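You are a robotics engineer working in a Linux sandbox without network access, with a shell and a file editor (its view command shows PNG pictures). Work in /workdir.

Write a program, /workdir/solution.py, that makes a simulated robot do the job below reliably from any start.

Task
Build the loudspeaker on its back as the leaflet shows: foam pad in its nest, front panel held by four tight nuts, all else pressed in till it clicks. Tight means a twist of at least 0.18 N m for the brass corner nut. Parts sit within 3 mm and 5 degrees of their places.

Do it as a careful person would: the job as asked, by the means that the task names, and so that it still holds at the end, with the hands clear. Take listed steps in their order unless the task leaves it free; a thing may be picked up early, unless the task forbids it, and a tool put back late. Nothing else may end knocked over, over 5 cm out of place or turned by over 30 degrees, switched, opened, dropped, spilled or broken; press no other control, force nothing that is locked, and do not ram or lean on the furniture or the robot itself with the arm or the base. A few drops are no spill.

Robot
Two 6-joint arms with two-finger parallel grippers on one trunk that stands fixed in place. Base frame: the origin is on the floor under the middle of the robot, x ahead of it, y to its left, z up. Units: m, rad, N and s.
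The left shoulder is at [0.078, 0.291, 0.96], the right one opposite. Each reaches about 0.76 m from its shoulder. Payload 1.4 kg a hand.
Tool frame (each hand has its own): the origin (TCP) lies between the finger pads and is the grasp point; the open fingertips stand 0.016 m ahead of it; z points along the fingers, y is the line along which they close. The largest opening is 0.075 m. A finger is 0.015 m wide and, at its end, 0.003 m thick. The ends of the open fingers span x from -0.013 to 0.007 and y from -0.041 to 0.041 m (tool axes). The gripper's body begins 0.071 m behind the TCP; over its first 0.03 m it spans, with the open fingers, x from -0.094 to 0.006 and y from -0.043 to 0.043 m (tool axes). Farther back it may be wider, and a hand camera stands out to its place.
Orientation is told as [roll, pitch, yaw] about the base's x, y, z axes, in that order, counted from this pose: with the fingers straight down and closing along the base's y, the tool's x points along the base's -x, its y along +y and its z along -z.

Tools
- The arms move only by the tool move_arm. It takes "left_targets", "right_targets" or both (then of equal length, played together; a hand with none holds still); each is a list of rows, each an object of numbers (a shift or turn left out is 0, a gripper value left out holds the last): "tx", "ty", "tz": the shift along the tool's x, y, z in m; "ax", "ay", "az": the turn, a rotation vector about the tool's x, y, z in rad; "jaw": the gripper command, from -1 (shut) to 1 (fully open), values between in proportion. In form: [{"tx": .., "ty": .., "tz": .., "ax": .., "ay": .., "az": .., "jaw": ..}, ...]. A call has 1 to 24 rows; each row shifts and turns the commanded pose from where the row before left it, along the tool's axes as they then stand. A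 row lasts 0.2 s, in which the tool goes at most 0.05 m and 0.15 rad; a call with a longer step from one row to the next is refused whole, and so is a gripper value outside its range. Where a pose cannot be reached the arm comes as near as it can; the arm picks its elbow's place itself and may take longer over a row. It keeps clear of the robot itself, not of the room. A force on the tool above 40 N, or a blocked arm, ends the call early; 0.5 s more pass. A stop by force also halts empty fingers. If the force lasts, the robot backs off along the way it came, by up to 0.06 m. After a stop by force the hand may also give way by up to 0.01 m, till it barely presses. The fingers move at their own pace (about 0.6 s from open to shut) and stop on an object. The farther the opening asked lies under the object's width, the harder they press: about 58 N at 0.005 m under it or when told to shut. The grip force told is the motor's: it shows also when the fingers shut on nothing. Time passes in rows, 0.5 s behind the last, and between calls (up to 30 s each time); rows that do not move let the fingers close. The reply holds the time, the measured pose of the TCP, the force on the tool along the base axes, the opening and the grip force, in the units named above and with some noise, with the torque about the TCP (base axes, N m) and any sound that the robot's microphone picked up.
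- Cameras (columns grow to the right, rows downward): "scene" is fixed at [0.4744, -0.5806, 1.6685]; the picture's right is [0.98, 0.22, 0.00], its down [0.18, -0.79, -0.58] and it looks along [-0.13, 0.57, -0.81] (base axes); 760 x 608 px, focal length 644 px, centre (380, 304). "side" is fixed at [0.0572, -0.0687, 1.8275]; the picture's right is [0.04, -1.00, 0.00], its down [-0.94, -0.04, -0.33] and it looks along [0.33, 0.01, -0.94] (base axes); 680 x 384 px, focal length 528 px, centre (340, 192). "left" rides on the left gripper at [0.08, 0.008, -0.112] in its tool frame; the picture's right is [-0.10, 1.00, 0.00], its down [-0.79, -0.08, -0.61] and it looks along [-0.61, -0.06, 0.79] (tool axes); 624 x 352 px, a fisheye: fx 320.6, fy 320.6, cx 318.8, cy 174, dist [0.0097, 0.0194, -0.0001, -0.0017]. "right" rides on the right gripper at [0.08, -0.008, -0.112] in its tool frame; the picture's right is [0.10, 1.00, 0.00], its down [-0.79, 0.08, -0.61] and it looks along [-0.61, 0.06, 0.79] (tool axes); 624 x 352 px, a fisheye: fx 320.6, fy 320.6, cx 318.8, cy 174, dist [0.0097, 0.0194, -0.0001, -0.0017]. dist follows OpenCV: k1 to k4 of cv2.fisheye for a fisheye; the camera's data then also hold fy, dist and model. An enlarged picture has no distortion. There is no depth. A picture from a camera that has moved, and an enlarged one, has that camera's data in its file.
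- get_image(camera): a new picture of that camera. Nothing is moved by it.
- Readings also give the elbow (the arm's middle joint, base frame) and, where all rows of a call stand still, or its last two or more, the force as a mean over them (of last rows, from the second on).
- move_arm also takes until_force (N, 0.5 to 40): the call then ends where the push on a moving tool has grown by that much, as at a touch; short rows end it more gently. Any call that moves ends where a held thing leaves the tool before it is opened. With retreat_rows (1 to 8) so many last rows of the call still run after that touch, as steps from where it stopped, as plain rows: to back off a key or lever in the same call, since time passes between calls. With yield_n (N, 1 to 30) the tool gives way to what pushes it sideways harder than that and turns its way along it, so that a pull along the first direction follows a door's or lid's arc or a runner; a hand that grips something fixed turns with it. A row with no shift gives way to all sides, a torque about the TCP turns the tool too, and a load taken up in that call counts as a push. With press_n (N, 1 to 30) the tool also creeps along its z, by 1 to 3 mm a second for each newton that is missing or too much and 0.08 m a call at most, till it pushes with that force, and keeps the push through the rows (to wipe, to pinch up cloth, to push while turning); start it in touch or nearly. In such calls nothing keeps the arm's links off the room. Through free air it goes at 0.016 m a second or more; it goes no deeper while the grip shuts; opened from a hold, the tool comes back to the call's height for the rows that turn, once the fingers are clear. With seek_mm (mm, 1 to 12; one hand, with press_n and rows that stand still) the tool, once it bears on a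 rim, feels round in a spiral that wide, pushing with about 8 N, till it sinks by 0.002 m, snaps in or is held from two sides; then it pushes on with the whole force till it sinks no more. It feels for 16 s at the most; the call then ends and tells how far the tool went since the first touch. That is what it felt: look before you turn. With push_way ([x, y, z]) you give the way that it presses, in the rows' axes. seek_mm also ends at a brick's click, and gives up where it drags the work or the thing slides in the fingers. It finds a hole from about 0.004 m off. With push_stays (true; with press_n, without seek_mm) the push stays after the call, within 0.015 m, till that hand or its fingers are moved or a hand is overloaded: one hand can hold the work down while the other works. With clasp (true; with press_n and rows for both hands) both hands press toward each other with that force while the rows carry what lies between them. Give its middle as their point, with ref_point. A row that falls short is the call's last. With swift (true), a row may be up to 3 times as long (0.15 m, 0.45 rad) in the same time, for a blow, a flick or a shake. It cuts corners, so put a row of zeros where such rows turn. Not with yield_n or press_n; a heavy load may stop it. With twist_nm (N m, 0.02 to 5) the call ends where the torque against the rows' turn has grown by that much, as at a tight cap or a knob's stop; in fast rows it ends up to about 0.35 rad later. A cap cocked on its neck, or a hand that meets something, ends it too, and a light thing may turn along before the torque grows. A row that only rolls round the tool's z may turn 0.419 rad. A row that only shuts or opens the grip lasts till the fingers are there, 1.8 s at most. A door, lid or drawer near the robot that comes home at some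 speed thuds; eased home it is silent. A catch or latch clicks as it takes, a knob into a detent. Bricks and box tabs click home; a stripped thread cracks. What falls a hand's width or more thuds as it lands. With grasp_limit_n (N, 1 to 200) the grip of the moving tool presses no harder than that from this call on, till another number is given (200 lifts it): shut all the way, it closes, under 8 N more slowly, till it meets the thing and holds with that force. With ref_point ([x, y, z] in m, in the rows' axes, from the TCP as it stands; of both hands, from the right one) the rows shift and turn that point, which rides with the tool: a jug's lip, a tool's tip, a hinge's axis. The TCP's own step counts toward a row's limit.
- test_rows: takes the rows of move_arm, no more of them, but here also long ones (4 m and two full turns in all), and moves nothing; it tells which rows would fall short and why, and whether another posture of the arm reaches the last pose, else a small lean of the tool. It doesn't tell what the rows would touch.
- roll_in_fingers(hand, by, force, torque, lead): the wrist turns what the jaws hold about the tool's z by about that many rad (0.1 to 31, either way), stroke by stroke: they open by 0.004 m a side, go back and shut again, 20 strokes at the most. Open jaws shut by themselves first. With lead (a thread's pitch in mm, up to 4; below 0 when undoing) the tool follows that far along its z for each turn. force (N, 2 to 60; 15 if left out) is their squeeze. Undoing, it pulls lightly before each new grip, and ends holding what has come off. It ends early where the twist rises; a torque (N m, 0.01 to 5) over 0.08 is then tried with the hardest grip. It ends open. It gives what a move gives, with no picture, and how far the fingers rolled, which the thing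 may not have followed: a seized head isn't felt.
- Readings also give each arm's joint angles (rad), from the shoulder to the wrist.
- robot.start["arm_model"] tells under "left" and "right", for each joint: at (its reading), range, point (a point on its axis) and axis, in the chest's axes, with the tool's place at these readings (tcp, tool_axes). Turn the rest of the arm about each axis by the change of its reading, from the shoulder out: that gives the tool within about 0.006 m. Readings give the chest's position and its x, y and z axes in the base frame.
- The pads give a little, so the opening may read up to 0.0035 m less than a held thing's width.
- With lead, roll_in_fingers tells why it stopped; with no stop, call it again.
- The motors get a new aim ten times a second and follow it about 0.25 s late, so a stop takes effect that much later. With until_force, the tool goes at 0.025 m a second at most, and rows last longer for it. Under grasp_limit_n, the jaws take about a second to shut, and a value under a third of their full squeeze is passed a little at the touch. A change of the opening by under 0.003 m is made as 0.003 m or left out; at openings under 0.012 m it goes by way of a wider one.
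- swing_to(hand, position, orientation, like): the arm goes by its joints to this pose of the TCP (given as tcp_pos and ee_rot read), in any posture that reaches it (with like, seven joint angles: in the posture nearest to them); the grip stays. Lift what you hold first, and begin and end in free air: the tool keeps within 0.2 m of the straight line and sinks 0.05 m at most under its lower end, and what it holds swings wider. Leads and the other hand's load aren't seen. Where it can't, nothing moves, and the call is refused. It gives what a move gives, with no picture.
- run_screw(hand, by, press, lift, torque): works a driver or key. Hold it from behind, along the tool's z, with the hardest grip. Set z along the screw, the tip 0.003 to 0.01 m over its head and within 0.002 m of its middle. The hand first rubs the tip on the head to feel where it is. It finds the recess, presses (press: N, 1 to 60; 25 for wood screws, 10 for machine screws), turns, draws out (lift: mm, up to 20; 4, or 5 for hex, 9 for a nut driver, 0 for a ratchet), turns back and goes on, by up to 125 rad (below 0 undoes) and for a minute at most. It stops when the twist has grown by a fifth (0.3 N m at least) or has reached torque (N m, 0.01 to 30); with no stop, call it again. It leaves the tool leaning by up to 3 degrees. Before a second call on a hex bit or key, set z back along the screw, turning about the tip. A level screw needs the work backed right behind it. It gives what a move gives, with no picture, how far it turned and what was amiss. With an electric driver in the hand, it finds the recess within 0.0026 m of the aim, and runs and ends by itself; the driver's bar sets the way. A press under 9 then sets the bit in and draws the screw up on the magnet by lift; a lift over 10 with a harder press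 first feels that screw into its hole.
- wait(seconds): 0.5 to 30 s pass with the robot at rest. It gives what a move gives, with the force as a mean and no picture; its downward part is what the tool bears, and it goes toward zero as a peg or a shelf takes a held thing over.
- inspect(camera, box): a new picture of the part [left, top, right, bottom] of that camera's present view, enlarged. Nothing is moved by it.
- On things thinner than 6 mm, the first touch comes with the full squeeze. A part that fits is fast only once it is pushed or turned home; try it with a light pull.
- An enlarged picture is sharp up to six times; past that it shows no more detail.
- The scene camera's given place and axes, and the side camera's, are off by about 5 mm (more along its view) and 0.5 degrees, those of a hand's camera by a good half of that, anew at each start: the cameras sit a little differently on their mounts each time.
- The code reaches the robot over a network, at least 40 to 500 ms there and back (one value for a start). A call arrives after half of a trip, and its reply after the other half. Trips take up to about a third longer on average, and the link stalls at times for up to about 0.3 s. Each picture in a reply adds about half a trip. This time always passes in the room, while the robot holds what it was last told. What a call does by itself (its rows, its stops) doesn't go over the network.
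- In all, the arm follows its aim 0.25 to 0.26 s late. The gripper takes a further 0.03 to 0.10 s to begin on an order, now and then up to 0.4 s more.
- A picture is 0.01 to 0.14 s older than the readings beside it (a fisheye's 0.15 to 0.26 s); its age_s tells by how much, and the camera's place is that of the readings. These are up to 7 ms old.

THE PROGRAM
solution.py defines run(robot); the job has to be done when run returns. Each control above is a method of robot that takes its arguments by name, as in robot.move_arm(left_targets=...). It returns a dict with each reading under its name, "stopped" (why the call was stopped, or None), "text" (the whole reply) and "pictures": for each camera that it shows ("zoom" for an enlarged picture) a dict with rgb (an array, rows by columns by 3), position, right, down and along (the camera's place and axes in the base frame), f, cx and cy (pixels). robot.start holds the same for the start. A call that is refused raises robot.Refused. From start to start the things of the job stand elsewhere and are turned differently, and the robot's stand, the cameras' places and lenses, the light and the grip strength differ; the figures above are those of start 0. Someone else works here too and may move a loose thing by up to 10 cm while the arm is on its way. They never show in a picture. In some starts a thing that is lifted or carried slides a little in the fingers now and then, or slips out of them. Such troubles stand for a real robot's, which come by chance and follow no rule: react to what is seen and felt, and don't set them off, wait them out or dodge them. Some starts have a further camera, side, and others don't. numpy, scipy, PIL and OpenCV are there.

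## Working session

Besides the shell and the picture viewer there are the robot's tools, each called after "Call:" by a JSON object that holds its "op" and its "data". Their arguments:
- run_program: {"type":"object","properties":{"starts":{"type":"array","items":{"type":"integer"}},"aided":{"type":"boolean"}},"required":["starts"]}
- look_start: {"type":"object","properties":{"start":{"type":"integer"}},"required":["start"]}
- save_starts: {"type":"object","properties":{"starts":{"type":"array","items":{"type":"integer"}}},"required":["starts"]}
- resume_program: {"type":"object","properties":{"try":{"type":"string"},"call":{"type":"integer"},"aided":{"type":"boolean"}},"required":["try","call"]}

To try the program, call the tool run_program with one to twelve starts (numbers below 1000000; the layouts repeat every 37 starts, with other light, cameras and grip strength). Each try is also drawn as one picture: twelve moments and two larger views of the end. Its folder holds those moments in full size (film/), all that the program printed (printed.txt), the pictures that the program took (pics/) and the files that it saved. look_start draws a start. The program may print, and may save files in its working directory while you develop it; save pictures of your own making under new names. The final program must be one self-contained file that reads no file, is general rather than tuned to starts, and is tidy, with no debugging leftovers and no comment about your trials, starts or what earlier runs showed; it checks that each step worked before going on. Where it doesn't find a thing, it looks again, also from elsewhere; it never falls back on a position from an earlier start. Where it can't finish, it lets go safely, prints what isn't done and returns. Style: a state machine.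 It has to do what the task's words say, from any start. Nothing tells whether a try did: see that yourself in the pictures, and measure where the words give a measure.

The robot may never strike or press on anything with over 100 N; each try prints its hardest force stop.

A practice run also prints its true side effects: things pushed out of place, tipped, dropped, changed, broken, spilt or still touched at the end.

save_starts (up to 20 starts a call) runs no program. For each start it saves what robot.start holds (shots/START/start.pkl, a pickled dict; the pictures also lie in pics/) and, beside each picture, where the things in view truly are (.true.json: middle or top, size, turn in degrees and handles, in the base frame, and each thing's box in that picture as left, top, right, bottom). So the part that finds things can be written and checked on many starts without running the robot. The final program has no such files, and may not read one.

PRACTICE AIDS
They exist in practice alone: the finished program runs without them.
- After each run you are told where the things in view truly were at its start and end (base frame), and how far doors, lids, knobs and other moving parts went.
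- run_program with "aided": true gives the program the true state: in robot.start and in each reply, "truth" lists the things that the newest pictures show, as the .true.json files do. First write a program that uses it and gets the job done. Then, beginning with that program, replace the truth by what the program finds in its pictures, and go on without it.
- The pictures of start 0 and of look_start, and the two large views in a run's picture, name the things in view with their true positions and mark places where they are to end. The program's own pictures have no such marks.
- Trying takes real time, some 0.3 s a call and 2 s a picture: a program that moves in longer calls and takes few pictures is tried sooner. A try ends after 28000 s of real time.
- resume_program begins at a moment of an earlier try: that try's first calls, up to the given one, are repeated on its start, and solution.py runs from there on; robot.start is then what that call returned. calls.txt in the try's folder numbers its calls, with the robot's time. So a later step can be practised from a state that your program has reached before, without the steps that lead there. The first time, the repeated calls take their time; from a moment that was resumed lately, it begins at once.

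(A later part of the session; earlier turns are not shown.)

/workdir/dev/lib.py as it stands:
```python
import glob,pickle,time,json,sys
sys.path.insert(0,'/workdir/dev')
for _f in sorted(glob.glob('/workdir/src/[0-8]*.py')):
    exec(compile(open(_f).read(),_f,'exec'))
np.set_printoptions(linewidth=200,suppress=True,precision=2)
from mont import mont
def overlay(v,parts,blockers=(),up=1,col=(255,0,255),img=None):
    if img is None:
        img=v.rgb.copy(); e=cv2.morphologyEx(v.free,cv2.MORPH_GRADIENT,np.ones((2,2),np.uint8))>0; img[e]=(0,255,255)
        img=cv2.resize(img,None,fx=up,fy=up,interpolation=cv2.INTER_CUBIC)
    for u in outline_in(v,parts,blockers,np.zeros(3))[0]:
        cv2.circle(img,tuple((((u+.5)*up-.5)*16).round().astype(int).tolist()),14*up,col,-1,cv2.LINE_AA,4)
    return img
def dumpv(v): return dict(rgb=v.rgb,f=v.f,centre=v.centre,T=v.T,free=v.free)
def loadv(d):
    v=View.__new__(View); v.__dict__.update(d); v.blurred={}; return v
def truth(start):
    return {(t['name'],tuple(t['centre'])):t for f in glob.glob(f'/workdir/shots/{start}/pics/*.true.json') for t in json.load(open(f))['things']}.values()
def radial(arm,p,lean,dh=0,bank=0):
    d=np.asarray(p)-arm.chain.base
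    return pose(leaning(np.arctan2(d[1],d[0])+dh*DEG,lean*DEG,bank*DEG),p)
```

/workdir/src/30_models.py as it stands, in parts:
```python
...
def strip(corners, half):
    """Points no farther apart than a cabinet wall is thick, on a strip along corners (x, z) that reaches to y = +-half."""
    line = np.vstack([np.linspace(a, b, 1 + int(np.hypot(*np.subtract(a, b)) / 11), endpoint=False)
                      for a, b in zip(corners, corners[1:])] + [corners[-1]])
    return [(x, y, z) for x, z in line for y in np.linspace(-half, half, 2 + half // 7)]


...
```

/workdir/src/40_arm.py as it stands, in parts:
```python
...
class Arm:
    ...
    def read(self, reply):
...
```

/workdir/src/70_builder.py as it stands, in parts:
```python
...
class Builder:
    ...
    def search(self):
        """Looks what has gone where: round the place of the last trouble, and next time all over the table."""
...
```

```bash
cd /workdir && cat src/55_find.py src/60_plan.py
```

```text
# ---------------------------------------------------------------- finding things in pictures

BINS, UNSEEN, OUTLINE_ERROR = 8, 0.25, 0.15 * MM
# Colours as log(red / green) and log(blue / green), with their spread.
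GREY, BLUE, DARK_GREEN = (0.02, -0.03, 0.11), (-0.4, 0.55, 0.3), (-0.85, -0.6, 0.3)
BRASS, YELLOW, PALE_YELLOW = (0.17, -0.85, 0.28), (0.12, -0.9, 0.17), (0.07, -0.59, 0.12)
GLARE, WOOD, GROUND = (0.02, -0.2, 0.14), (0.25, -0.5, 0.25), [(-0.27, -0.28, 0.12), (0.42, -0.65, 0.2)]
# What a part shows, however it is turned: rings (radius and height in mm) and the colours to be seen there.
LOOKS = {"crossover": [(19, 4, [DARK_GREEN, GREY]), (10, 4, [DARK_GREEN, GREY]), (26, 4, [DARK_GREEN])],
         "capacitor": [(3, 8, [BLUE])], "foam": [(17, 22, [PALE_YELLOW])], "panel": [(60, 23, [GREY])],
         "nut": [(7, 10, [BRASS, PALE_YELLOW, GLARE])], "tube": [(7, 14, [GREY])], "tweeter": [(16, 20, [GREY])],
         "woofer": [(25, 42, [YELLOW]), (45, 44, [GREY])], "ring": [(46.5, 8, [GREY])],
         "cabinet": [(45, 10, [WOOD, GREY])]}


def hue(rgb):
    rgb = rgb.astype(np.float32) + 6
    return np.log(rgb[..., [0, 2]] / rgb[..., [1]])


def edge_field(view):
    """For each direction and pixel: how plainly an edge with that normal passes within a pixel."""
    image = view.level(1)
    gx, gy = (cv2.Sobel(image, cv2.CV_32F, *order) / 4 for order in ((1, 0), (0, 1)))
    xx, yy, xy = (gx * gx).sum(2), (gy * gy).sum(2), (gx * gy).sum(2)
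    contrast = (xx + yy) / (cv2.blur(np.linalg.norm(image, axis=2), (5, 5)) + 60) ** 2
    strength, angle = contrast / (contrast + 0.1 ** 2), np.arctan2(2 * xy, xx - yy) / 2
    field = np.array([strength * np.cos(angle - k * np.pi / BINS) ** 12 for k in range(BINS)], np.float32)
    for layer in field:
        layer[:] = np.maximum(layer - cv2.blur(layer, (9, 9)) / 2, 0)
        layer[:] = cv2.GaussianBlur(cv2.dilate(layer, np.ones((3, 3))), (0, 0), 1)
    field[:, view.free == 0] = field[:, [0, -1]] = field[:, :, [0, -1]] = UNSEEN
    return field


def agreement(view, field, parts, offsets, blockers=(), spacing=5):
    """How well the parts' outlines lie on edges, for each offset of the parts."""
    points, tangents = outlines(view, parts, spacing)
    seen = clear_of(view.eye, points, parts, blockers)
    if seen.sum() < 8:
        return np.full(len(offsets), UNSEEN)
    points, tangents = points[seen], tangents[seen]
    dx, dy = (view.project(points + 1e-4 * tangents) - view.project(points)).T
    bins = np.round(np.arctan2(dx, -dy) / np.pi * BINS).astype(int) % BINS
    a, b = (((points - view.eye) @ view.T[:3, :3]).T.astype(np.float32), (offsets @ view.T[:3, :3]).T.astype(np.float32))
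    scale = np.float32(view.f) / np.maximum(a[2] + b[2][:, None], 0.01)
    u, v = (np.clip((a[k] + b[k][:, None]) * scale + np.float32(view.centre[k] + 0.5), 0, field.shape[2 - k] - 1).astype(int)
            for k in (0, 1))
    return field[bins, v, u].mean(1)


def find_board(views, kinds, tilt):
    """The pose of the board with the cabinet and the panel on it, and how well it fits the best view."""
    def parts(T):
        return [(board_shape(), T), (kinds["cabinet"].shape, T), (kinds["panel"].shape, T @ shift(np.array(PANEL_REST) * MM))]

    middle, best = np.array([0.43, 0, 0.77]), (0.0, None)
    offsets = grid(np.arange(-0.2, 0.2, 0.01), np.arange(-0.22, 0.22, 0.01), (-0.04, -0.02, 0, 0.02, 0.04))
    for view in views:
        small = view.cut(middle, 0.7, 0.005)
        field = edge_field(small)
        turned = [shift(middle) @ spin(yaw * DEG) for yaw in range(-24, 25, 3)]
        worth = np.array([agreement(small, field, parts(T), offsets, spacing=6) for T in turned])
        for _ in range(3):
            i, j = np.unravel_index(worth.argmax(), worth.shape)
            worth[:, np.linalg.norm(offsets - offsets[j], axis=1) < 0.045] = 0
            T = shift(offsets[j]) @ turned[i]
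            found = fit([view], parts(T), T[:3, 3], spreads(np.diag([0.008, 0.008, 0.015]), np.diag([tilt, tilt, 0.03])))
            T = found.move @ T
            if found.count > 100 and found.score > best[0]:
                best = found.score, shift(T[:3, 3]) @ spin(yaw_of(T))
        view.blurred.clear()
    return best


def likeness(views, kind, spots, blockers, on_board, on_panel):
    """For each spot: how plainly the views show the part's colours there, and the board, table or pale panel round about."""
    total, seen, rings = np.zeros(len(spots)), np.full(len(spots), 0.5), LOOKS[kind.name]
    for view in views:
        index = np.flatnonzero(unhidden(view, spots + rings[0][1] * MM * Z, [], blockers))
        image = cv2.GaussianBlur(view.rgb, (0, 0), 1)
        colours, light = hue(image), np.log(image.mean(2) + 6)
        if on_board[index].sum() > 200:
            cast = np.median(sampled(colours, view.project(spots[index[on_board[index]]])[None])[0], 0) - GROUND[0][:2]
            colours -= cast * (np.abs(cast).max() < 0.22)

        def like(hues):
            return np.max([np.exp(-0.5 * ((colours - np.float32(h[:2])) ** 2).sum(2) / h[2] ** 2) for h in hues], 0)

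        def ring(radius, height):
            pixels = view.project(spots[index, None] + (radius * around(8) + height * Z) * MM)
            return tuple(np.moveaxis(np.clip(pixels[..., ::-1] + 0.5, 0, np.array(light.shape) - 1).astype(int), -1, 0))

        likes, inner, outer = [like(hues) for _, _, hues in rings], ring(*rings[0][:2]), ring(kind.reach / MM + 16, 0)
        own = np.prod([some[ring(*r[:2])].mean(1) for some, r in zip(likes, rings)], 0) ** (1 / len(rings))
        darker = np.clip((np.median(light[outer], 1) - np.median(light[inner], 1)) / 0.5, 0, 0.6)
        apart = np.maximum(own - 0.7 * np.median(likes[0][outer], 1), 0) * np.minimum(like(GROUND)[outer].mean(1) / 0.5, 1)
        total[index] += np.where(on_panel[index], own * darker, apart)
        seen[index] += 1
    return total / seen


def rests(kind, tilted):
    """The ways in which a part may rest, turned about its middle."""
    count = int(2 * np.pi * np.linalg.norm(kind.corners - kind.middle, axis=1).max() / 0.006)
    yaws = spin(np.arange(count) * 2 * np.pi / count)
    standing = yaws[:count // kind.turns + 1] if kind.turns else yaws[:1]
    if tilted:
        tilts = [pose(turn(axis * angle * DEG)) for axis in around(8) for angle in ((18,) if kind.turns else (18, 38))]
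        poses = [tilt @ T for tilt in tilts for T in standing]
        lying = (kind.lying - 18 * DEG, kind.lying + 18 * DEG)
    else:
        poses, lying = list(standing) + [pose(turn(X * np.pi))] * (kind.name == "tube"), (kind.lying,)
    if kind.lying:
        poses += [T @ pose(turn(Y * angle)) for T in yaws for angle in lying]
    return [T @ shift(-kind.middle) for T in poses]


Sighting = namedtuple("Sighting", "T score")


def refine(views, kind, T, blockers, size, lift=0.0007, tilt=0.01):
    """Fits a part near a pose, within about these spreads."""
    middle = moved(T, kind.middle)
    twists = spreads(np.diag([size, size, lift]), np.diag([tilt, tilt, min(size / kind.reach, 0.15)]))
    found = fit([view.cut(middle, kind.size + 4 * size + 0.004) for view in views], [(kind.shape, T)], middle, twists, blockers)
    return Sighting(found.move @ T, min(found.score, 1.6 * found.weakest) if found.count > 20 else 0.0)


def track(view, thing, blockers, pivot, shifts, turns):
    """Fits a part that may have moved by these spreads (one in each row) or, if that fits plainly better, by more."""
    part = view.cut(thing.middle, thing.kind.size + 0.025)
    near, far = (fit([part], [thing.part], pivot, spreads(scale * shifts, scale * turns), blockers) for scale in (1, 4))
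    found, scale = (far, 4) if far.score > near.score + 0.05 and far.count > 0.8 * near.count else (near, 1)
    # A part's apparent size tells its distance only roughly, so what was known before counts along the line of sight.
    sight, firmness = thing.middle - view.eye, np.linalg.inv(scale ** 2 * shifts.T @ shifts)
    step = moved(found.move, pivot) - pivot
    back = sight @ firmness @ step / (sight @ firmness @ sight + (thing.kind.size / OUTLINE_ERROR) ** 2)
    return Sighting(shift(-back * sight) @ found.move @ thing.T, found.score if found.count > 15 else 0.0)


def shows_blue(view, kind, T, blockers):
    """Whether the capacitor's blue sleeve is to be seen at this pose."""
    points = moved(T, kind.middle + 0.87 * (kind.corners - kind.middle))
    blue = hue(sampled(view.level(1), view.project(points)[None]))[0, :, 1] > 0.08
    seen = unhidden(view, points, [], blockers)
    return (blue & seen).sum() >= 0.1 * seen.sum()


def silver_end(view, capacitor, blockers):
    """Evidence that the capacitor's top end is the silver one (above 0) or the plain blue one (below 0)."""
    evidence = 0.0
    for sign, z in ((1, 32), (-1, 0)):
        points = moved(capacitor.T, (np.vstack([2 * around(4), 4 * around(8)]) + z * Z) * MM)
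        facing = sign * capacitor.T[:3, 2] @ unit(view.eye - points.mean(0))
        if facing > 0.5 and unhidden(view, points, [], blockers).mean() > 0.9:
            blue = np.median(hue(sampled(view.level(1), view.project(points)[None])) @ (-0.5, 1))
            evidence += sign * min(2.5 * (facing - 0.45), 1) * np.clip((0.07 - blue) / 0.12, -1, 1)
    return evidence


def locate(views, scene, kind, spot, blockers, enough=0.6, tilts=(False, True)):
    """The best pose of a part that rests near a spot, however it is turned."""
    radius = min(0.009 + 0.3 * kind.size, 0.03)
    small = [view.cut(spot + 0.015 * Z, kind.size + radius + 0.006, 0.0008) for view in views]
    fields = [edge_field(view) for view in small]
    steps = np.arange(-radius, radius + 1e-4, 0.002)
    offsets, best = grid(steps, steps), Sighting(None, 0.0)
    for tilted in tilts:
        poses = [scene.dropped(kind, shift(spot) @ T, tilted) for T in rests(kind, tilted)]
        worth = np.array([sum(agreement(view, field, [(kind.shape, T)], offsets, blockers)
                              for view, field in zip(small, fields)) for T in poses])
        for i in np.argsort(-worth.max(1))[:3]:
            T = scene.dropped(kind, shift(offsets[worth[i].argmax()]) @ poses[i], tilted)
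            found = [refine(views, kind, T, blockers, 0.002, 0.0007 if True in tilts else 0.0015)]
            if True in tilts:
                loose = refine(views, kind, found[0].T, blockers, 0.002, 0.004, 0.15)
                found.append(loose._replace(score=loose.score - 0.04))
            best = max(best, *found, key=lambda sighting: sighting.score)
        if best.score > enough:
            break
    return best


def best_views(views, spot, blockers, count):
    """The views from different places that show most of the surroundings of a spot, the sharpest first."""
    points, chosen = spot + 0.012 * Z + 0.022 * around(8), []
    worth = [unhidden(view, points, [], blockers).mean() ** 3 * min(view.f / np.linalg.norm(view.eye - spot), 2000)
             * unit(view.eye - spot)[2] for view in views]
    for i in np.argsort(worth)[::-1]:
        if worth[i] > 100 and all(np.linalg.norm(views[i].eye - other.eye) > 0.03 for other in chosen):
            chosen.append(views[i])
    return chosen[:count]


def distinct(kind, sightings):
    """The sightings of different parts, the likeliest first."""
    kept = []
    for sighting in sorted(sightings, key=lambda s: -s.score):
        if all(np.linalg.norm(moved(sighting.T, kind.middle) - moved(other.T, kind.middle)) > 0.018 for other in kept):
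            kept.append(sighting)
    return kept


def search(views, scene, kind, wanted, others):
    """Looks all over the table for so many parts of a kind; the likeliest come first."""
    blockers = [thing.part for thing in others]
    spots = moved(scene.board, grid(np.arange(-0.26, 0.27, 0.005), np.arange(-0.56, 0.56, 0.005)))
    spots[:, 2] = scene.ground(spots, kind)
    relief = Relief(scene.board, blockers + [scene.leaflet])
    on_panel = (spots[:, 2] > scene.board[2, 3] + 0.02) & (kind is not scene.panel.kind)
    free = (relief.height(spots, 3) < spots[:, 2] + 0.003) & ~(on_panel & (relief.height(spots) < spots[:, 2] - 0.003))
    free &= ~scene.in_wood(spots, kind)
    spots, found = spots[free], []
    colour = likeness(views, kind, spots, blockers, np.abs(spots[:, 2] - scene.board[2, 3]) < 0.001, on_panel[free])
    unsearched = colour.copy()
    for _ in range(3 * wanted + 6):
        spot = spots[unsearched.argmax()]
        chosen = best_views(views, spot, blockers, 3)
        if unsearched.max() < max(0.06, 0.2 * colour.max()):
            break
        unsearched[np.linalg.norm(spots - spot, axis=1) < max(0.014, kind.reach / 2)] = 0
        T, score = locate(chosen, scene, kind, spot, blockers, 0.35) if chosen else (None, 0)
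        if score > 0.25 and not scene.in_wood(moved(T, kind.middle), kind):
            off = np.linalg.norm((spots - moved(T, kind.middle))[:, :2], axis=1)
            unsearched[off < kind.size] = 0
            found.append(Sighting(T, (score + colour[off < 0.007].max(initial=0)) / 2))
    return distinct(kind, found)


# ---------------------------------------------------------------- planning

SPARE_OPENINGS, ASKEW = (0.022, 0.011), np.array([0, 7, -7, 14, -14]) * DEG
REGRASP_COST, PICK_LIFT = 4.0, 0.042
Stand = namedtuple("Stand", "T opening")
Move = namedtuple("Move", "cost arm G width pick place")
Stroke = namedtuple("Stroke", "arm seat lean bank first middle last drift", defaults=(0, 0, 0, np.zeros((3, 3))))


def awkwardness(arm, relief, poses, opening, lift, floor=0.0015):
    """What it costs to have the hand at each pose: infinite where it cannot be, or cannot come straight down."""
    cost = np.full(len(poses), np.inf)
    allowed = poses[:, 2, 2] < -0.45
    for T in arm.barred:
        allowed &= ((np.linalg.norm((poses - T)[:, :3, 3], axis=1) > 0.05)
                    | (np.linalg.norm((poses - T)[:, :3, :3], axis=(1, 2)) > 0.5))
    index = np.flatnonzero(allowed)
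    if len(index):
        room = np.minimum(*(arm.calibration.rough_joints(shift(0, 0, up) @ poses[index])[1] for up in (0, lift)))
        index, room = index[room > 0.04], room[room > 0.04]
    if len(index):
        clear, above = relief.clearance(poses[index], hand_points(opening))
        lean = np.arccos(np.minimum(-poses[index, 2, 2], 1))
        blind = relief.clearance(poses[index], np.linspace(arm.eye, FINGERTIP, 20)[6:-3])[0] < 0.002
        cost[index] = np.where((clear > 0.0018) & (above > floor),
                               (0.005 / np.maximum(clear, 1e-4)) ** 2 + 0.1 / room + (lean / 0.6) ** 2 + 5 * blind, np.inf)
    return cost


def stands(arm, relief, kind, grasps, T, lift, askew=(0,)):
    """For each grasp of a part at T: the least cost, with the hand's pose and opening at that cost.

    The hand may stand askew to the part by one of these angles; the pads then turn the part as they shut.
    """
    pads = T @ kind.spins()[None] @ grasps.G[:, None] @ shift(PAD)
    poses = np.hstack([pose(turn(Z * angle) @ pads[..., :3, :3], pads[..., :3, 3]) for angle in askew]) @ shift(-PAD)
    cost, opening = np.full(poses.shape[:2], np.inf), np.zeros(poses.shape[:2])
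    skew = np.hypot(poses[..., 2, 1], np.repeat(askew, pads.shape[1]))
    for width in np.unique(grasps.width):
        for extra, spare in enumerate(SPARE_OPENINGS):
            rows = (grasps.width == width)[:, None] & (skew < 0.4) & (cost > 1.5)
            wide = min(width + spare, MAX_OPENING)
            now = awkwardness(arm, relief, poses[rows], wide, lift) + 0.6 * extra + (skew[rows] / 0.3) ** 2
            opening[rows] = np.where(now < cost[rows], wide, opening[rows])
            cost[rows] = np.minimum(now, cost[rows])
    best = np.arange(len(cost)), cost.argmin(1)
    return cost[best], poses[best], opening[best]


def route(arm, relief, goal, points):
    """Three legs of joint aims that lead to the goal: up, across and down, as low as is safe."""
    ends = arm.q, goal
    heights = [arm.calibration.true(q, STILL)[2, 3] for q in ends]
    for level in np.arange(min(heights), 1.14, 0.015):
        rises = [max(level - z, 0) for z in heights]
        tops = [arm.lifted(q, rise) for q, rise in zip(ends, rises)]
        line = np.linspace(*tops, 3 + int(np.abs(tops[1] - tops[0]).max() / 0.04))
        poses = np.array([arm.calibration.true(q, STILL) for q in line]) @ arm.grip_frame
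        clear, above = relief.clearance(poses, points)
        far = np.linalg.norm(poses[-1, :3, 3] - poses[0, :3, 3]) + 0.1 * np.abs(tops[1] - tops[0]).max()
        if clear.min() > np.clip(0.25 * far, 0.004, 0.018) and above.min() > np.clip(0.6 * far, 0.004, 0.07):
            up, down = ([arm.lifted(q, rise * part) for part in (0, 0.25, 0.5, 0.75, 1)] if rise else []
                        for q, rise in zip(ends, rises))
            return up[1:], [tops[1]], down[-2::-1]
    raise Trouble("no free way for the hand")


def viewpoint(scene, arms, point, far=1.0, facing=None):
    """An arm and a pose from which its camera shows a point well; with `facing`, from about that side."""
    R = leaning(*(grid(range(0, 360, 15), range(-10, 46, 9))[:, :2].T * DEG))
    poses = np.vstack([pose(R, point - R @ np.array(place) * far * MM)
                       for place in ((0, 0, 55), (15, 0, 80), (30, 0, 115), (30, 0, 160))])
    relief, blockers, options = scene.relief(), [scene.cabinet.part, scene.panel.part, scene.trunk], []
    for arm in arms:
        eyes = poses[:, :3, :3] @ arm.eye + poses[:, :3, 3]
        towards = unit(eyes - point)
        cost = (awkwardness(arm, relief, poses, MAX_OPENING, 0, 0.048) + 25 * np.linalg.norm(eyes - point, axis=1)
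                + np.linalg.norm(arm.chain.base - point) + (-4 * towards[:, 2] if facing is None else -9 * towards @ facing))
        index = np.flatnonzero(np.isfinite(cost))
        index = index[relief.clearance(poses[index], hand_points(MAX_OPENING))[0] > 0.012]
        for i in index[np.argsort(cost[index])][:150]:
            hidden = 1 - clear_of(eyes[i], point + 0.018 * around(6), [], blockers).mean()
            options.append((cost[i] + 12 * hidden, arm, poses[i]))
    if not options:
        raise NoWay("no place to look from")
    return min(options, key=lambda option: option[0])[1:]


def free_spots(scene, relief, arms, kind):
    """Level places with room to set a part down, a few handy ones for each arm and for both."""
    spots = moved(scene.board, grid(range(-130, 131, 10), range(-440, 451, 10)) * MM)
    spots[:, 2] = scene.ground(spots, scene.cabinet.kind)
    rings = np.vstack([r * around(12) for r in np.arange(0, 0.075, 0.008)])
    points = spots[:, None] + rings
    level = (np.abs(relief.height(points, 1) - spots[:, 2:]) < 0.002) & (points[..., 0] > scene.board[0, 3] - 0.155)
    free = np.where(level, 0.08, np.linalg.norm(rings, axis=1)).min(1)
    roomy = free > np.abs(kind.corners[:, :2]).max(0).min() + 0.008
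    spots, free = spots[roomy], free[roomy]
    reach = np.array([np.linalg.norm((spots - arm.chain.base)[:, :2], axis=1) for arm in arms])
    chosen = []
    for worth in [free - 0.4 * np.abs(r - 0.33) for r in reach for _ in range(2)] + [0.5 * free - reach.max(0)] * 3:
        for other in chosen:
            worth = np.where(np.linalg.norm(spots - other, axis=1) < 0.04, -np.inf, worth)
        if len(worth) and np.isfinite(worth.max()):
            chosen.append(spots[worth.argmax()])
    return chosen + [moved(scene.panel.T, np.array([40, 0, FACE - RIM]) * MM)] * (kind.name in ("crossover", "foam"))


def restings(scene, relief, kind, spots):
    """The poses in which a part has room to stand or lie on the spots."""
    yaws = spin(np.arange(8) * 45 * DEG)
    poses = list(yaws[:8 // kind.turns] if kind.turns else yaws[:1])
    if kind.lying:
        T = pose(turn(Y * kind.lying)) @ shift(-kind.middle)
        poses += list(yaws @ shift(-Z * moved(T, kind.corners)[:, 2].min()) @ T)
    placed = [(shift(spot) @ T, moved(T, kind.skin) + spot, spot[2]) for spot in spots for T in poses]
    return [T for T, skin, z in placed if relief.height(skin, 3).max() < z + 0.002 < scene.ground(skin, kind).min() + 0.004]


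def plan_move(scene, arms, thing, seat):
    """The first move of the cheapest way to bring a part to its seat, and whether that move ends there.

    The part is set down in between if need be. Without a seat it is only put out of the way.
    The more often no way has been found, the less room the hand asks for where it takes the part.
    """
    kind, relief, crowded = thing.kind, scene.relief(thing), scene.relief()

    def table(T, up=PICK_LIFT, relief=relief, askew=(0,)):
        return [stands(arm, relief, kind, kind.grasps, T, up, askew) for arm in arms]

    def best(a, b):
        options = []
        for arm, here, there in zip(arms, a, b):
            cost = here[0] + there[0] + kind.grasps.cost
            g = cost.argmin()
            options.append(Move(cost[g], arm, kind.grasps.G[g], kind.grasps.width[g],
                                Stand(here[1][g], here[2][g]), Stand(there[1][g], there[2][g])))
        return min(options, key=lambda move: move.cost)

    crowded.leeway = np.clip(0.001 * (thing.failures - 1), 0, 0.003)
    start = table(thing.T, relief=crowded, askew=ASKEW if thing.failures and kind.lying else (0,))
    total, first, final = np.inf, None, True
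    if seat is not None:
        goal = table(shift(0, 0, kind.short) @ seat, kind.entry - kind.short + kind.hover)
        first = best(start, goal)
        total = first.cost
    if total > 3 * REGRASP_COST:
        places = restings(scene, relief, kind, free_spots(scene, crowded if seat is None else relief, arms, kind))
        stops = [table(T) for T in places if T[2, 2] > 0.9]
        onward = [REGRASP_COST + (0 if seat is None else best(stop, goal).cost) for stop in stops]
        for attempt in range(3):
            for stop, rest in zip(stops, onward):
                move = best(start, stop)
                if move.cost + rest < total:
                    total, first, final = move.cost + rest, move, False
            if total < (5 + 2 * attempt) * REGRASP_COST or attempt == 2:
                break
            between = stops + [table(T) for T in places if attempt and T[2, 2] < 0.9]
            onward = [min((best(stop, later).cost + rest + REGRASP_COST for later, rest in zip(stops, onward)), default=np.inf)
                      for stop in between]
            stops = between
    if not np.isfinite(total):
        raise NoWay(f"no way to take the {kind.name} to its place")
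    return first, final


def pinched(thing, G, hand):
    """The pose that a part takes when the pads shut on it at the grasp G: square between them, and in their middle."""
    T, across = thing.T, hand[:3, 1]
    if thing.kind.turns:
        own = min((T @ thing.kind.spins() @ G), key=lambda grasp: np.linalg.norm(gap(grasp, hand)[3:]))
    else:
        own = T @ spin(np.arctan2(*(T[:3, :3].T @ across)[1::-1]) - np.pi / 2) @ G
    angle = wrap(heading_of(hand, 0) - heading_of(own, 0))
    return shift(own[:3, 3] + across * (across @ (hand - own)[:3, 3])) @ spin(angle) @ shift(-own[:3, 3]) @ T


def plan_press(scene, arms, thing):
    """An arm and the pose in which its fingertips stand on a part to press it home."""
    kind = thing.kind
    heading, lean = grid(range(0, 360, 10), range(0, 51, 5))[:, :2].T * DEG
    R, points = leaning(heading, lean), moved(thing.T, kind.press.point) + kind.press.ahead * leaning(heading, np.pi / 2)[..., 2]
    poses, relief = pose(R, points - R @ FINGERTIP), scene.relief(thing)
    costs = [awkwardness(arm, relief, poses, kind.press.opening, 0.02) for arm in arms]
    arm, cost = min(zip(arms, costs), key=lambda option: option[1].min())
    if not np.isfinite(cost.min()):
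        raise Trouble(f"no way to press the {kind.name}")
    return arm, poses[cost.argmin()]


def berth(scene, arms):
    """The place for the cabinet from which its far studs are in easy reach."""
    studs = moved(scene.board, np.c_[STUDS, np.zeros(4)] * MM)
    reach = np.min([np.linalg.norm((studs - arm.chain.base)[:, :2], axis=1) for arm in arms], 0).max()
    return moved(scene.board, -X * np.clip(reach - 0.515, 0, 0.08))


def in_the_way(scene, move):
    """The loose parts that the cabinet would run into on a move along its length."""
    swept = inv(shift(move / 2) @ scene.cabinet.T)
    half = np.array([0.112 + np.linalg.norm(move) / 2, 0.069])
    skins = {thing: moved(swept @ thing.T, thing.kind.skin) for thing in scene.things if not thing.seated}
    return [thing for thing, skin in skins.items() if skin[:, 2].min() < 0.005 and (np.abs(skin[:, :2]) < half).all(1).any()]


def plan_slide(scene, arms, move):
    """An arm, its stand astride the cabinet's near end, and the gap that the fingers leave there on each side."""
    x, z, width = (-94.5, FACE - 10, 31) if scene.panel.seated else (-104.7, RIM - 12, 10.4)
    grasps, cabinet, options = pinches([(x, 0, z)], (90, -90), range(-30, 31, 5), width), scene.cabinet, []
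    for arm in arms:
        cost, poses, openings = stands(arm, scene.relief(), cabinet.kind, grasps, cabinet.T, PICK_LIFT)
        cost += awkwardness(arm, scene.relief(*scene.assembly), shift(move) @ poses, openings.max(), PICK_LIFT) + grasps.cost
        options.append((cost.min(), arm, Stand(poses[cost.argmin()], openings[cost.argmin()])))
    cost, arm, stand = min(options, key=lambda option: option[0])
    if not np.isfinite(cost):
        raise NoWay("no way to slide the cabinet")
    return arm, stand, (stand.opening - width * MM) / 2


NUT_OPENING = 0.05


def drift_at(stroke, heading):
    """How much farther off the hand sees the nut at a heading than at the stroke's first."""
    return np.stack([np.interp(heading, (stroke.last, stroke.middle, stroke.first), axis) for axis in stroke.drift.T], -1)


def on_nut(stroke, base, heading):
    """The hand's pose at a nut whose underside has its middle at `base`."""
    R = leaning(heading, stroke.lean, stroke.bank)
    pad = np.array([np.interp(stroke.lean, (0, 0.7), (0, 1.5)), 0, 11]) * MM
    tips = FINGERTIP - pad + np.outer((1, -1), Y) * 0.014
    return pose(R, base + drift_at(stroke, heading) + Z * (0.003 - (R[..., 2, :] @ tips.T).min()) - R @ pad)


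def nut_arc(stroke, base, first, last, hop=0.0):
    """Poses of the hand round a nut, one for each row, rising by `hop` in between."""
    parts = np.linspace(0, 1, 2 + int(abs(last - first) / np.interp(stroke.lean, (0, 0.6), (14 * DEG, 10 * DEG))))
    return shift(np.outer(hop * np.sin(np.pi * parts), Z)) @ on_nut(stroke, base, first + (last - first) * parts)


def plan_stroke(scene, arms, nut, seat):
    """The arm, the slant of the hand and the range of headings that turn a nut farthest at one go."""
    relief, options = scene.relief(nut), []
    for arm in arms:
        towards = seat[:3, 3] - arm.chain.base
        headings = np.arctan2(towards[1], towards[0]) + np.arange(150, -151, -5) * DEG
        for lean, bank, _ in grid(range(0, 46, 5), (0, -10, 10)):
            stroke = Stroke(arm, seat[:3, 3], lean * DEG, bank * DEG)
            poses = on_nut(stroke, seat[:3, 3], headings)
            fine = np.isfinite(awkwardness(arm, relief, poses, NUT_OPENING, 0.015, 0))
            fine &= arm.calibration.rough_joints(poses)[1] > 0.1
            bounds = np.flatnonzero(np.diff(np.r_[0, fine, 0])).reshape(-1, 2)
            for first, end in bounds:
                span = min(headings[first] - headings[end - 1], 210 * DEG)
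                middle = (headings[first] + headings[end - 1]) / 2
                options.append((span * (1 - lean / 130 - abs(bank) / 30),
                                stroke._replace(first=middle + span / 2, middle=middle, last=middle - span / 2)))
    worth, stroke = max(options, key=lambda option: option[0], default=(0, None))
    if worth < 10 * DEG:
        raise Trouble("no way to turn the nut")
    return stroke
```

```bash
cd /workdir && cat > dev/slips.py <<'E'
import glob,re,sys
tot=0
for d in sorted(glob.glob('runs/0[34]*_start*')):
    try: L=open(d+'/log.txt').read().split('\n')
    except: continue
    picks=0; st=''
    for i,l in enumerate(L):
        m=re.match(r'^([A-Z_]+) (\w*) ?c(\d+)',l)
        if m:
            if m[1] in('INSERT','SET_DOWN') and st.startswith('PICK'): picks+=1
            st=m[1]+' '+m[2]
        if 'TROUBLE' in l and ('left the tool' in l or 'slipped' in l):
            nxt=[x for x in L[i:i+40] if x.strip().startswith('see ')]
            t=re.search(r'see (\w+).*err (\[[^\]]*\]) y\S+ t(\S+)',nxt[0]) if nxt else None
            row=re.search(r'row (\d+)',l)
            print(d[5:],'pick#',picks,st,'row',row and row[1],t and t.groups())
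    tot+=picks
print(tot)
E
python3 dev/slips.py
```

```text
030_start3 pick# 4 INSERT nut row 5 ('nut', '[4.7 -1.7 0.2]', '0')
030_start5 pick# 2 INSERT nut row 5 ('nut', '[-3.2 1.5 0.2]', '0')
032_start3 pick# 1 INSERT panel row 6 ('panel', '[25.3 115.9 -29.8]', '39')
032_start5 pick# 2 INSERT nut row 5 ('nut', '[-2.4 2.2 0.3]', '0')
032_start5 pick# 3 INSERT nut row 5 ('nut', '[22.0 -0.2 5.6]', '90')
037_start10 pick# 2 INSERT nut row 20 ('nut', '[-2.0 0.8 -0.4]', '0')
037_start14 pick# 2 INSERT nut row 5 ('nut', '[-0.2 0.3 0.2]', '0')
037_start14 pick# 3 INSERT nut row 1 ('nut', '[0.0 0.1 0.3]', '0')
037_start2 pick# 5 RECOVER nut row 7 ('nut', '[-25.2 -5.5 92.8]', '0')
039_start10 pick# 1 INSERT panel row 5 ('panel', '[-0.9 2.0 -0.2]', '0')
041_start10 pick# 2 INSERT crossover row 1 ('crossover', '[-3.7 3.2 -0.2]', '0')
041_start10 pick# 3 INSERT crossover row 1 ('crossover', '[-4.0 2.8 -0.5]', '0')
041_start19 pick# 3 SET_DOWN capacitor row 20 ('capacitor', '[0.6 0.1 1.3]', '0')
041_start19 pick# 13 PICK tweeter row 6 ('tweeter', '[-1.2 0.8 -0.6]', '0')
041_start19 pick# 16 PICK ring row 7 ('ring', '[-0.6 -0.7 0.8]', '0')
041_start3 pick# 8 INSERT nut row 9 ('nut', '[-32.6 -59.4 0.7]', '0')
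041_start3 pick# 8 PICK nut row 7 ('nut', '[-107.2 -18.9 -2.3]', '0')
041_start3 pick# 18 INSERT ring row 5 None
042_start14 pick# 2 INSERT crossover row 5 ('crossover', '[2.2 -0.2 -0.6]', '0')
043_start18 pick# 10 SET_DOWN tube row 7 ('tube', '[1.2 0.6 -1.6]', '86')
044_start15 pick# 3 SET_DOWN capacitor row 19 ('capacitor', '[-3.8 -0.2 0.7]', '90')
044_start24 pick# 7 PICK nut row 6 ('nut', '[0.5 -0.2 -0.7]', '0')
044_start24 pick# 11 INSERT nut row 6 ('nut', '[-45.8 -54.8 -0.2]', '0')
044_start25 pick# 5 PICK panel row 7 ('panel', '[0.4 1.3 -0.5]', '0')
044_start25 pick# 6 INSERT panel row 1 ('panel', '[0.0 0.9 -0.1]', '0')
044_start25 pick# 11 SCREW nut row 1 ('tube', '[-2.6 0.4 0.0]', '86')
044_start25 pick# 18 INSERT ring row 6 ('ring', '[-1.0 2.2 0.2]', '0')
044_start26 pick# 2 INSERT crossover row 5 ('crossover', '[-0.8 2.5 0.2]', '0')
044_start26 pick# 9 PICK nut row 7 ('nut', '[0.2 -0.1 -0.6]', '0')
044_start26 pick# 15 INSERT tweeter row 5 ('tweeter', '[-70.7 5.0 0.7]', '155')
520
```

```bash
cd /workdir && dev/pk 044 | cut -c1-260 | awk '{ if (NF>22) print }' | head -30; dev/pk 044 | wc -l; cat dev/pk
```

```text
15 nut c448 74/-4/-0 .58(-0.8 -2.2 -0.8) .62(-1.4 0.9 -0.8) .61(2.4 -0.7 -1.2) .61(-1.4 0.7 -1.3) .58(-1.5 0.9 -1.5) .55(1.5 -0.6 -1.8) .58(-2.5 -0.5 -2.0) .57(1.7 -1.0 -2.2) .58(-1.6 0.5 -2.9) rubs 0 
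24 tub c1086 -75/-9/-1 .47(0.2 0.2 -0.6) .44(-0.0 0.0 -0.9) .49(0.6 0.0 -1.2) .45(-0.2 -0.1 -1.4) .48(1.0 -0.1 -1.2) .47(1.1 0.9 -1.2) .48(-1.0 -0.1 -1.4) .46(0.4 -0.8 -1.6) .47(-0.9 -0.0 -1.4) .47(0.3 -0.1 -1.7) .45(-0.8 -1.3 -1.7) .49(-0.2 1.1 -2.4) .48(0.6 
55
#!/usr/bin/env python3
"""pecks: pk RUN [kind]"""
import sys,re,glob
for d in sorted(glob.glob('/workdir/runs/%s_start*'%sys.argv[1])):
    for m in re.finditer(r'^INSERT (\w+) c(\d+) t(\d+).*\n((?: .*\n)*)',open(d+'/log.txt').read(),re.M):
        if 'peck' in m[4] and (len(sys.argv)<3 or m[1] in sys.argv[2:]):
            print(d.split('start')[1],m[1][:3],'c'+m[2],re.search(r'peck (\S+)',m[4])[1],' '.join('%s(%.1f %.1f %s)'%(a[1:],float(b),float(c),e) for a,b,c,e in re.findall(r'landed (\S+) off \[(\S+) (\S+) (\S+)\]',m[4])),'rubs',m[4].count('rub'),'click'*('snap' in m[4]),*re.findall(r'TROUBLE (.*)',m[4]))
```

```bash
cd /workdir && for s in 22 24 25 26; do echo == $s; grep -n "TROUBLE" runs/044_start$s/log.txt | cut -c1-170 | head -8; done; sed -n 150,220p dev/harness.py
```

```text
== 22
769:   TROUBLE Trouble('the woofer does not go in')
807:   TROUBLE Trouble('the woofer does not go in')
841:   TROUBLE Trouble('the woofer does not go in')
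== 24
211:   TROUBLE Stopped('stopped in row 6 (right hand): the held thing left the tool; the commanded pose is now the measured one')
597:   TROUBLE Stopped('stopped in row 6 (right hand): the held thing left the tool; the commanded pose is now the measured one')
751:   TROUBLE Stopped('stopped in row 4 (right hand): the force on the tool passed its limit at 42 N (the readings are from after the stop); the commanded pose is now th
848:   TROUBLE Trouble('the tube does not go in')
== 25
160:   TROUBLE Stopped('stopped in row 7 (left hand): the held thing left the tool; the commanded pose is now the measured one')
177:   TROUBLE Stopped('stopped in row 1 (left hand): the held thing left the tool; the commanded pose is now the measured one')
749:   TROUBLE Stopped('stopped in row 1 (left hand): the held thing left the tool; the commanded pose is now the measured one')
942:   TROUBLE Stopped('stopped in row 6 (right hand): the held thing left the tool; the commanded pose is now the measured one')
== 26
74:   TROUBLE Stopped('stopped in row 5 (left hand): the held thing left the tool; the commanded pose is now the measured one')
122:   TROUBLE Stopped('stopped in row 7 (left hand): the force on the tool passed its limit at 44 N (the readings are from after the stop); the commanded pose is now the
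354:   TROUBLE Stopped('stopped in row 7 (right hand): the held thing left the tool; the commanded pose is now the measured one')
793:   TROUBLE Stopped('stopped in row 5 (right hand): the held thing left the tool; the commanded pose is now the measured one')
842:   TROUBLE Trouble('the tweeter does not go in')
869:   TROUBLE Trouble('the tweeter does not go in')
896:   TROUBLE Trouble('the tweeter does not go in')
1072:   TROUBLE OutOfReach("something is in the hand's way")
    if link: link.clicks=d['clicks']; link.arms=G.b.bench.arms
    return State[d['state']]
@wrapm(Builder,'enter')
def _(old,self,state):
    if G.stop(self,state): G.stop=lambda *a:False; state=State.FINISH
    G.state=state.name
    if state not in(State.CHOOSE,): log('%s %s c%d t%.0f u%.0f r%.0f'%(state.name,self.step.name if self.steps else '',G.calls,G.time,time.process_time(),time.time()-G.t0))
    checkpoint(state)
    if state is State.SEARCH: G.notes.append(self.step.name+':search')
    try: return old(self,state)
    except Exception as e:
        log('   TROUBLE',repr(e) if isinstance(e,Trouble) else ' / '.join('%s:%d'%(f.name,f.lineno) for f in traceback.extract_tb(e.__traceback__) if 'harness' not in f.filename)+' '+repr(e)); G.notes.append('%s:%s:%s'%(self.step.name if self.steps else '',state.name,type(e).__name__))
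        if not isinstance(e,Trouble) or len(G.notes)>G.limit: G.stop=lambda *a:True
        raise
lib.print=log
def main(robot,skip=(),stop=lambda b,s:False,resume=None,limit=6):
    G.stop=stop; G.limit=limit; G.t0=time.time()
    if robot.start['time']>0:
        path=min(((abs(float(l.split()[0])-robot.start['time']),-i,l.split()[1]) for f in glob.glob('/workdir/runs/%s*/index.txt'%resume) for i,l in enumerate(open(f))))[2]
        state=restore(path,robot); log('RESUMED',path)
    else:
        G.b=Builder(robot); state=State.SURVEY; G.cab=([t for t in robot.start.get('truth',[]) if 'cabinet' in t['name']] or [None])[0]; G.cab0=G.cab and G.cab['centre']; G.colour=[0]
    G.skip=skip
    if skip:
        @wrapm(Builder,'choose')
        def _(old,self):
            while self.steps and (self.step.name in skip or 13-len(self.steps) in skip): self.steps.pop(0)
            return old(self)
    G.b.run(state)
    print('left:',[s.name for s in G.b.steps],'t %.0f cpu %.0f mem %.0f'%(G.time,time.process_time(),resource.getrusage(0).ru_maxrss/1024),*G.notes[:12])
```

```bash
cd /workdir && sed -n 725,770p runs/044_start22/log.txt | cut -c1-150 | awk 'NR<22 || NR%4==0'; echo ...; dev/sl 044_start22 842 905 | cut -c1-420
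```

```text
   in [-0.2 -0.7 -0.5]
   push 4 [1.0 -1.9 -1.3] [ 1.1 -0.1  5.4]
   push 9 [1.9 -3.8 -2.9] [ 1.9  0.5 12. ]
      ! 983 heard: snap
   push 15 [0.9 -5.2 -5.3] [-0.2  0.1 17.5]
   jaw 66 -> 65.7
CHECK tweeter c987 t1846 u100 r2424
LOOK woofer c987 t1846 u100 r2424
   see woofer r 135/-10/-0 0.88 moved [0.2 -0.3 0.3] 0.4deg tilt 0 err [-0.7 1.3 -0.3] y-90 t0 #205
PLAN woofer c992 t1856 u100 r2433
   plan woofer right 2.1 final 135/-5/-0 165/-5/0 G [3.0 0.0 65.8] open [44.0 44.0]
PICK woofer c992 t1856 u101 r2433
   see woofer r 135/-5/-0 0.86 moved [0.2 -2.1 0.0] 0.1deg tilt 0 err [-0.8 3.4 -0.3] y-90 t0 #206
   trim 135/-5/-0 [0.3 -0.6 -0.1] -> [0.3 -0.6 -0.1] 0 calls
   jaw 0 -> 20.5
   see woofer r 135/-5/-1 0.86 moved [-0.1 0.8 0.1] 0.3deg tilt 0 err [-0.9 2.4 0.6] y-90 t0 #207
INSERT woofer c999 t1865 u101 r2443
   held 0.89 [0.0 -0.0 0.2 1.3 0.2 0.1] w 20.5 err [-0.2 1.7 1.5] y-60 t1 #208
   cabinet 0.80/326 [-0.2 -3.0 -0.7] [0.9 -0.0 -2.5] total [0.8 -3.0 5.5] true [1.0 -1.0 -1570.8] #209
   held 0.91 [-0.0 0.0 0.3 0.8 -1.0 0.1] w 20.5 err [0.2 1.9 1.8] y-60 t0 #210
   cabinet 0.80/330 [0.2 0.0 -0.4] [1.6 -1.3 0.0] total [1.1 -2.9 5.5] true [1.0 -1.0 -1570.8] #211
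   rub [0.9 -0.4 42.1] d0.4 -> [-0.2 0.1 42.3] Fz -2.7
   rub [-1.4 -1.1 40.4] d0.3 -> [-3.9 -3.7 40.2] Fz -2.9
   in [-5.2 -1.6 37.2]
   rub [1.0 1.6 7.0] d0.9 -> [-1.2 3.8 5.0] Fz -3.0
   rub [0.0 -1.9 4.9] d0.3 -> [-4.0 0.3 4.1] Fz -2.6
   rub [0.6 2.6 5.2] d1.1 -> [-0.3 3.6 4.2] Fz -1.6
...

RECOVER c1113 
SET_DOWN c1116 held.88 e(-0.8 2.5 -0.2) t1#220 lower [118.6 -161.0 -48.3] lower [118.9 -161.8 -48.4] jaw 44 -> 43.7 
LOOK c1127 see r135/-9/0 .89 t0 e(-1.1 2.8 -0.5) t0#221 
PLAN c1129 plan woofer right 2.1 final 135/-5/-0 165/-5/0 G [3.0 0.0 65.8] open [44.0 44.0] 
PICK c1129 see r135/-5/0 .85 t0 e(-0.5 3.4 -0.7) t0#222 trim 135/-5/-0 [0.5 -0.9 -0.2] -> [0.5 -0.9 -0.2] 0 calls jaw 0 -> 20.5 see r135/-5/-0 .86 t1 e(-1.1 2.1 -0.7) t0#223 
INSERT c1136 held.89 e(0.1 1.7 1.8) t0#224 cab.80(0.7 -0.1 -0.5) held.88 e(-0.0 2.3 1.5) t0#226 cab.80(-0.3 -0.4 -0.4) trim 165/-5/-0 [-0.1 0.8 5.4] -> [1.2 1.0 4.6] 6 calls lower [1.2 1.4 46.1] r(-4.4 -2.9 42.5|-2.7) r(-2.5 2.1 42.8|-2.4) r(-0.5 -1.6 42.9|-3.9) r(-1.4 5.4 38.6|-2.0) r(-3.8 0.8 37.5|-2.9) in [-3.8 0.8 37.5] r(-1.1 -1.9 4.2|-2.3) r(0.5 2.9 4.1|-2.7) r(-0.8 -0.1 3.1|-3.3) r(0.3 0.5 1.0|-0.6) in [0.3 0.
CHECK c1168 
LOOK c1168 see r120/-10/0 .73 t0 e(-1.9 3.4 -1.5) t0#228 
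PLAN c1171 plan ring right 1.9 final -90/0/0 -30/0/0 G [-1.0 -46.5 18.0] open [31.0 31.0] 
PICK c1171 see r-90/0/0 .80 t1 e(-3.6 3.3 -1.8) t0#229 trim -90/0/0 [0.6 -0.8 -0.2] -> [0.6 -0.8 -0.2] 0 calls jaw 0 -> 8.4 see r-90/0/0 .79 t1 e(-3.4 3.9 -1.1) t0#230 
INSERT c1181 held.86 e(-0.5 -0.5 1.1) t0#231 cab.66(0.3 2.0 0.7) held.81 e(-0.2 0.4 0.8) t0#233 cab.60(-0.4 -1.0 0.6) trim -30/-0/0 [0.1 -0.0 4.1] -> [0.4 0.9 5.4] 4 calls lower [0.0 0.8 3.3] in [0.0 0.8 3.3] in [0.1 0.2 0.2] jaw 31 -> 30.4 
CHECK c1198 cab.74(0.9 -0.0 0.7) see l-150/-9/-0 .79 t0 e(-1.1 0.2 0.8) t0#236 
PRESS c1203 see l-150/-0/-0 .78 t0 e(-0.5 1.2 1.0) t0#237 
```

```bash
cd /workdir && sed -n 742,753p runs/044_start24/log.txt | cut -c1-210; echo; sed -n 108,124p runs/044_start26/log.txt | cut -c1-200; echo; sed -n 742,752p runs/044_start25/log.txt | cut -c1-200; dev/pk 044 tube | grep "^24" | cut -c1-700
```

```text
   held 0.57 [-0.1 -0.1 -0.5 -0.0 8.5 -0.3] w 27.3 err [0.6 1.5 -0.2] y-32 t84 #202
   jaw 52 -> 52.2
LOOK tube c991 t1858 u88 r2513
   see tube r 105/-10/-0 0.54 moved [1.4 0.2 1.0] 1.4deg tilt 86 err [-0.8 2.4 -1.4] y-37 t86 #203
PLAN tube c995 t1864 u88 r2518
   plan tube right 4.7 final -136/-41/0 30/45/0 G [-7.1 0.0 43.9] open [52.0 52.0]
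PICK tube c995 t1864 u88 r2518
   see tube r -136/-40/-0 0.59 moved [1.1 4.0 1.3] 1.4deg tilt 87 err [-1.8 -1.7 -2.7] y-37 t86 #204
      ! 1005 stopped in row 4 (right hand): the force on the tool passed its limit at 42 N (the readings are from after the stop); the commanded pose is now the measured one
   TROUBLE Stopped('stopped in row 4 (right hand): the force on the tool passed its limit at 42 N (the readings are from after the stop); the commanded pose is now the measured one')
RECOVER tube c1005 t1885 u89 r2539
tube: stopped in row 4 (right hand): the force on the tool passed its limit at 42 N (the readings are from after the stop); the commanded pose is now the measured one

   see capacitor l -45/26/0 0.54 moved [0.4 -0.6 0.2] 0.1deg tilt 86 err [1.8 -1.8 1.5] y-146 t89 #19
   silver 0.00
   see capacitor l 105/8/-0 0.76 moved [-0.3 -0.4 -0.0] 0.7deg tilt 86 err [2.1 -1.4 1.5] y-146 t89 #20
PLAN capacitor c165 t284 u52 r440
   plan capacitor left 3.0 relay to [-80.0 439.7 8.9] -51/26/0 90/30/0 G [-11.4 0.0 5.7] open [38.0 38.0]
PICK capacitor c165 t284 u57 r444
   silver 0.67
   see capacitor l -51/26/0 0.75 moved [0.8 0.6 0.0] 2.0deg tilt 92 err [1.3 -2.0 1.5] y-146 t89 #21
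   trim -52/28/-0 [-0.4 -0.5 -0.5] -> [-0.4 -0.5 -0.5] 0 calls
   jaw 0 -> 14.3
   silver 1.00
   see capacitor l -52/29/-2 0.78 moved [1.2 -1.0 1.1] 2.2deg tilt 93 err [-0.3 -1.3 0.3] y-140 t90 #22
SET_DOWN capacitor c173 t302 u57 r462
      ! 176 stopped in row 7 (left hand): the force on the tool passed its limit at 44 N (the readings are from after the stop); the commanded pose is now the measured one
   TROUBLE Stopped('stopped in row 7 (left hand): the force on the tool passed its limit at 44 N (the readings are from after the stop); the commanded pose is now the measured one')
RECOVER capacitor c176 t310 u57 r471
capacitor: stopped in row 7 (left hand): the force on the tool passed its limit at 44 N (the readings are from after the stop); the commanded pose is now the measured one

   jaw 13 -> 20.5
   turn 0.15 -81/45/-0 [0.8 -1.4 16.0] w 22.0 F [-4.1  1.4  1.3] Mz +0.120 lag [-4.3 25.7 -0.2 9.7 -25.2 -36.0]
   back 17/45/-0 [3.7 -1.6 13.2] w 50.0 F [-2.9  3.2  0.3] Mz -0.030 lag [5.9 11.0 9.7 2.2 25.7 10.1]
SCREW nut c959 t1887 u81 r2728
   cabinet 0.63/237 [-0.1 -0.1 -0.1] [-2.6 -4.7 -0.8] total [-74.9 -1.5 -18.5] true [-74.0 -1.0 -1588.2] #187
   trim 17/43/0 [2.4 -1.5 2.3] -> [1.1 -2.6 5.6] 3 calls
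      ! 964 stopped in row 1 (left hand): the held thing left the tool; the commanded pose is now the measured one
   TROUBLE Stopped('stopped in row 1 (left hand): the held thing left the tool; the commanded pose is now the measured one')
RECOVER nut c964 t1894 u81 r2738
nut: stopped in row 1 (left hand): the held thing left the tool; the commanded pose is now the measured one
   jaw 25 -> 25.0
24 tub c1039 29/45/-13 .65(1.9 0.5 0.1) .47(-6.7 -2.9 -4.1) rubs 0 
24 tub c1086 -75/-9/-1 .47(0.2 0.2 -0.6) .44(-0.0 0.0 -0.9) .49(0.6 0.0 -1.2) .45(-0.2 -0.1 -1.4) .48(1.0 -0.1 -1.2) .47(1.1 0.9 -1.2) .48(-1.0 -0.1 -1.4) .46(0.4 -0.8 -1.6) .47(-0.9 -0.0 -1.4) .47(0.3 -0.1 -1.7) .45(-0.8 -1.3 -1.7) .49(-0.2 1.1 -2.4) .48(0.6 -0.4 -1.9) .50(-1.0 -0.9 -1.9) rubs 0  Trouble('the tube does not go in')
24 tub c1125 -75/-14/-1 .31(-1.4 1.4 -7.0) rubs 0 
```

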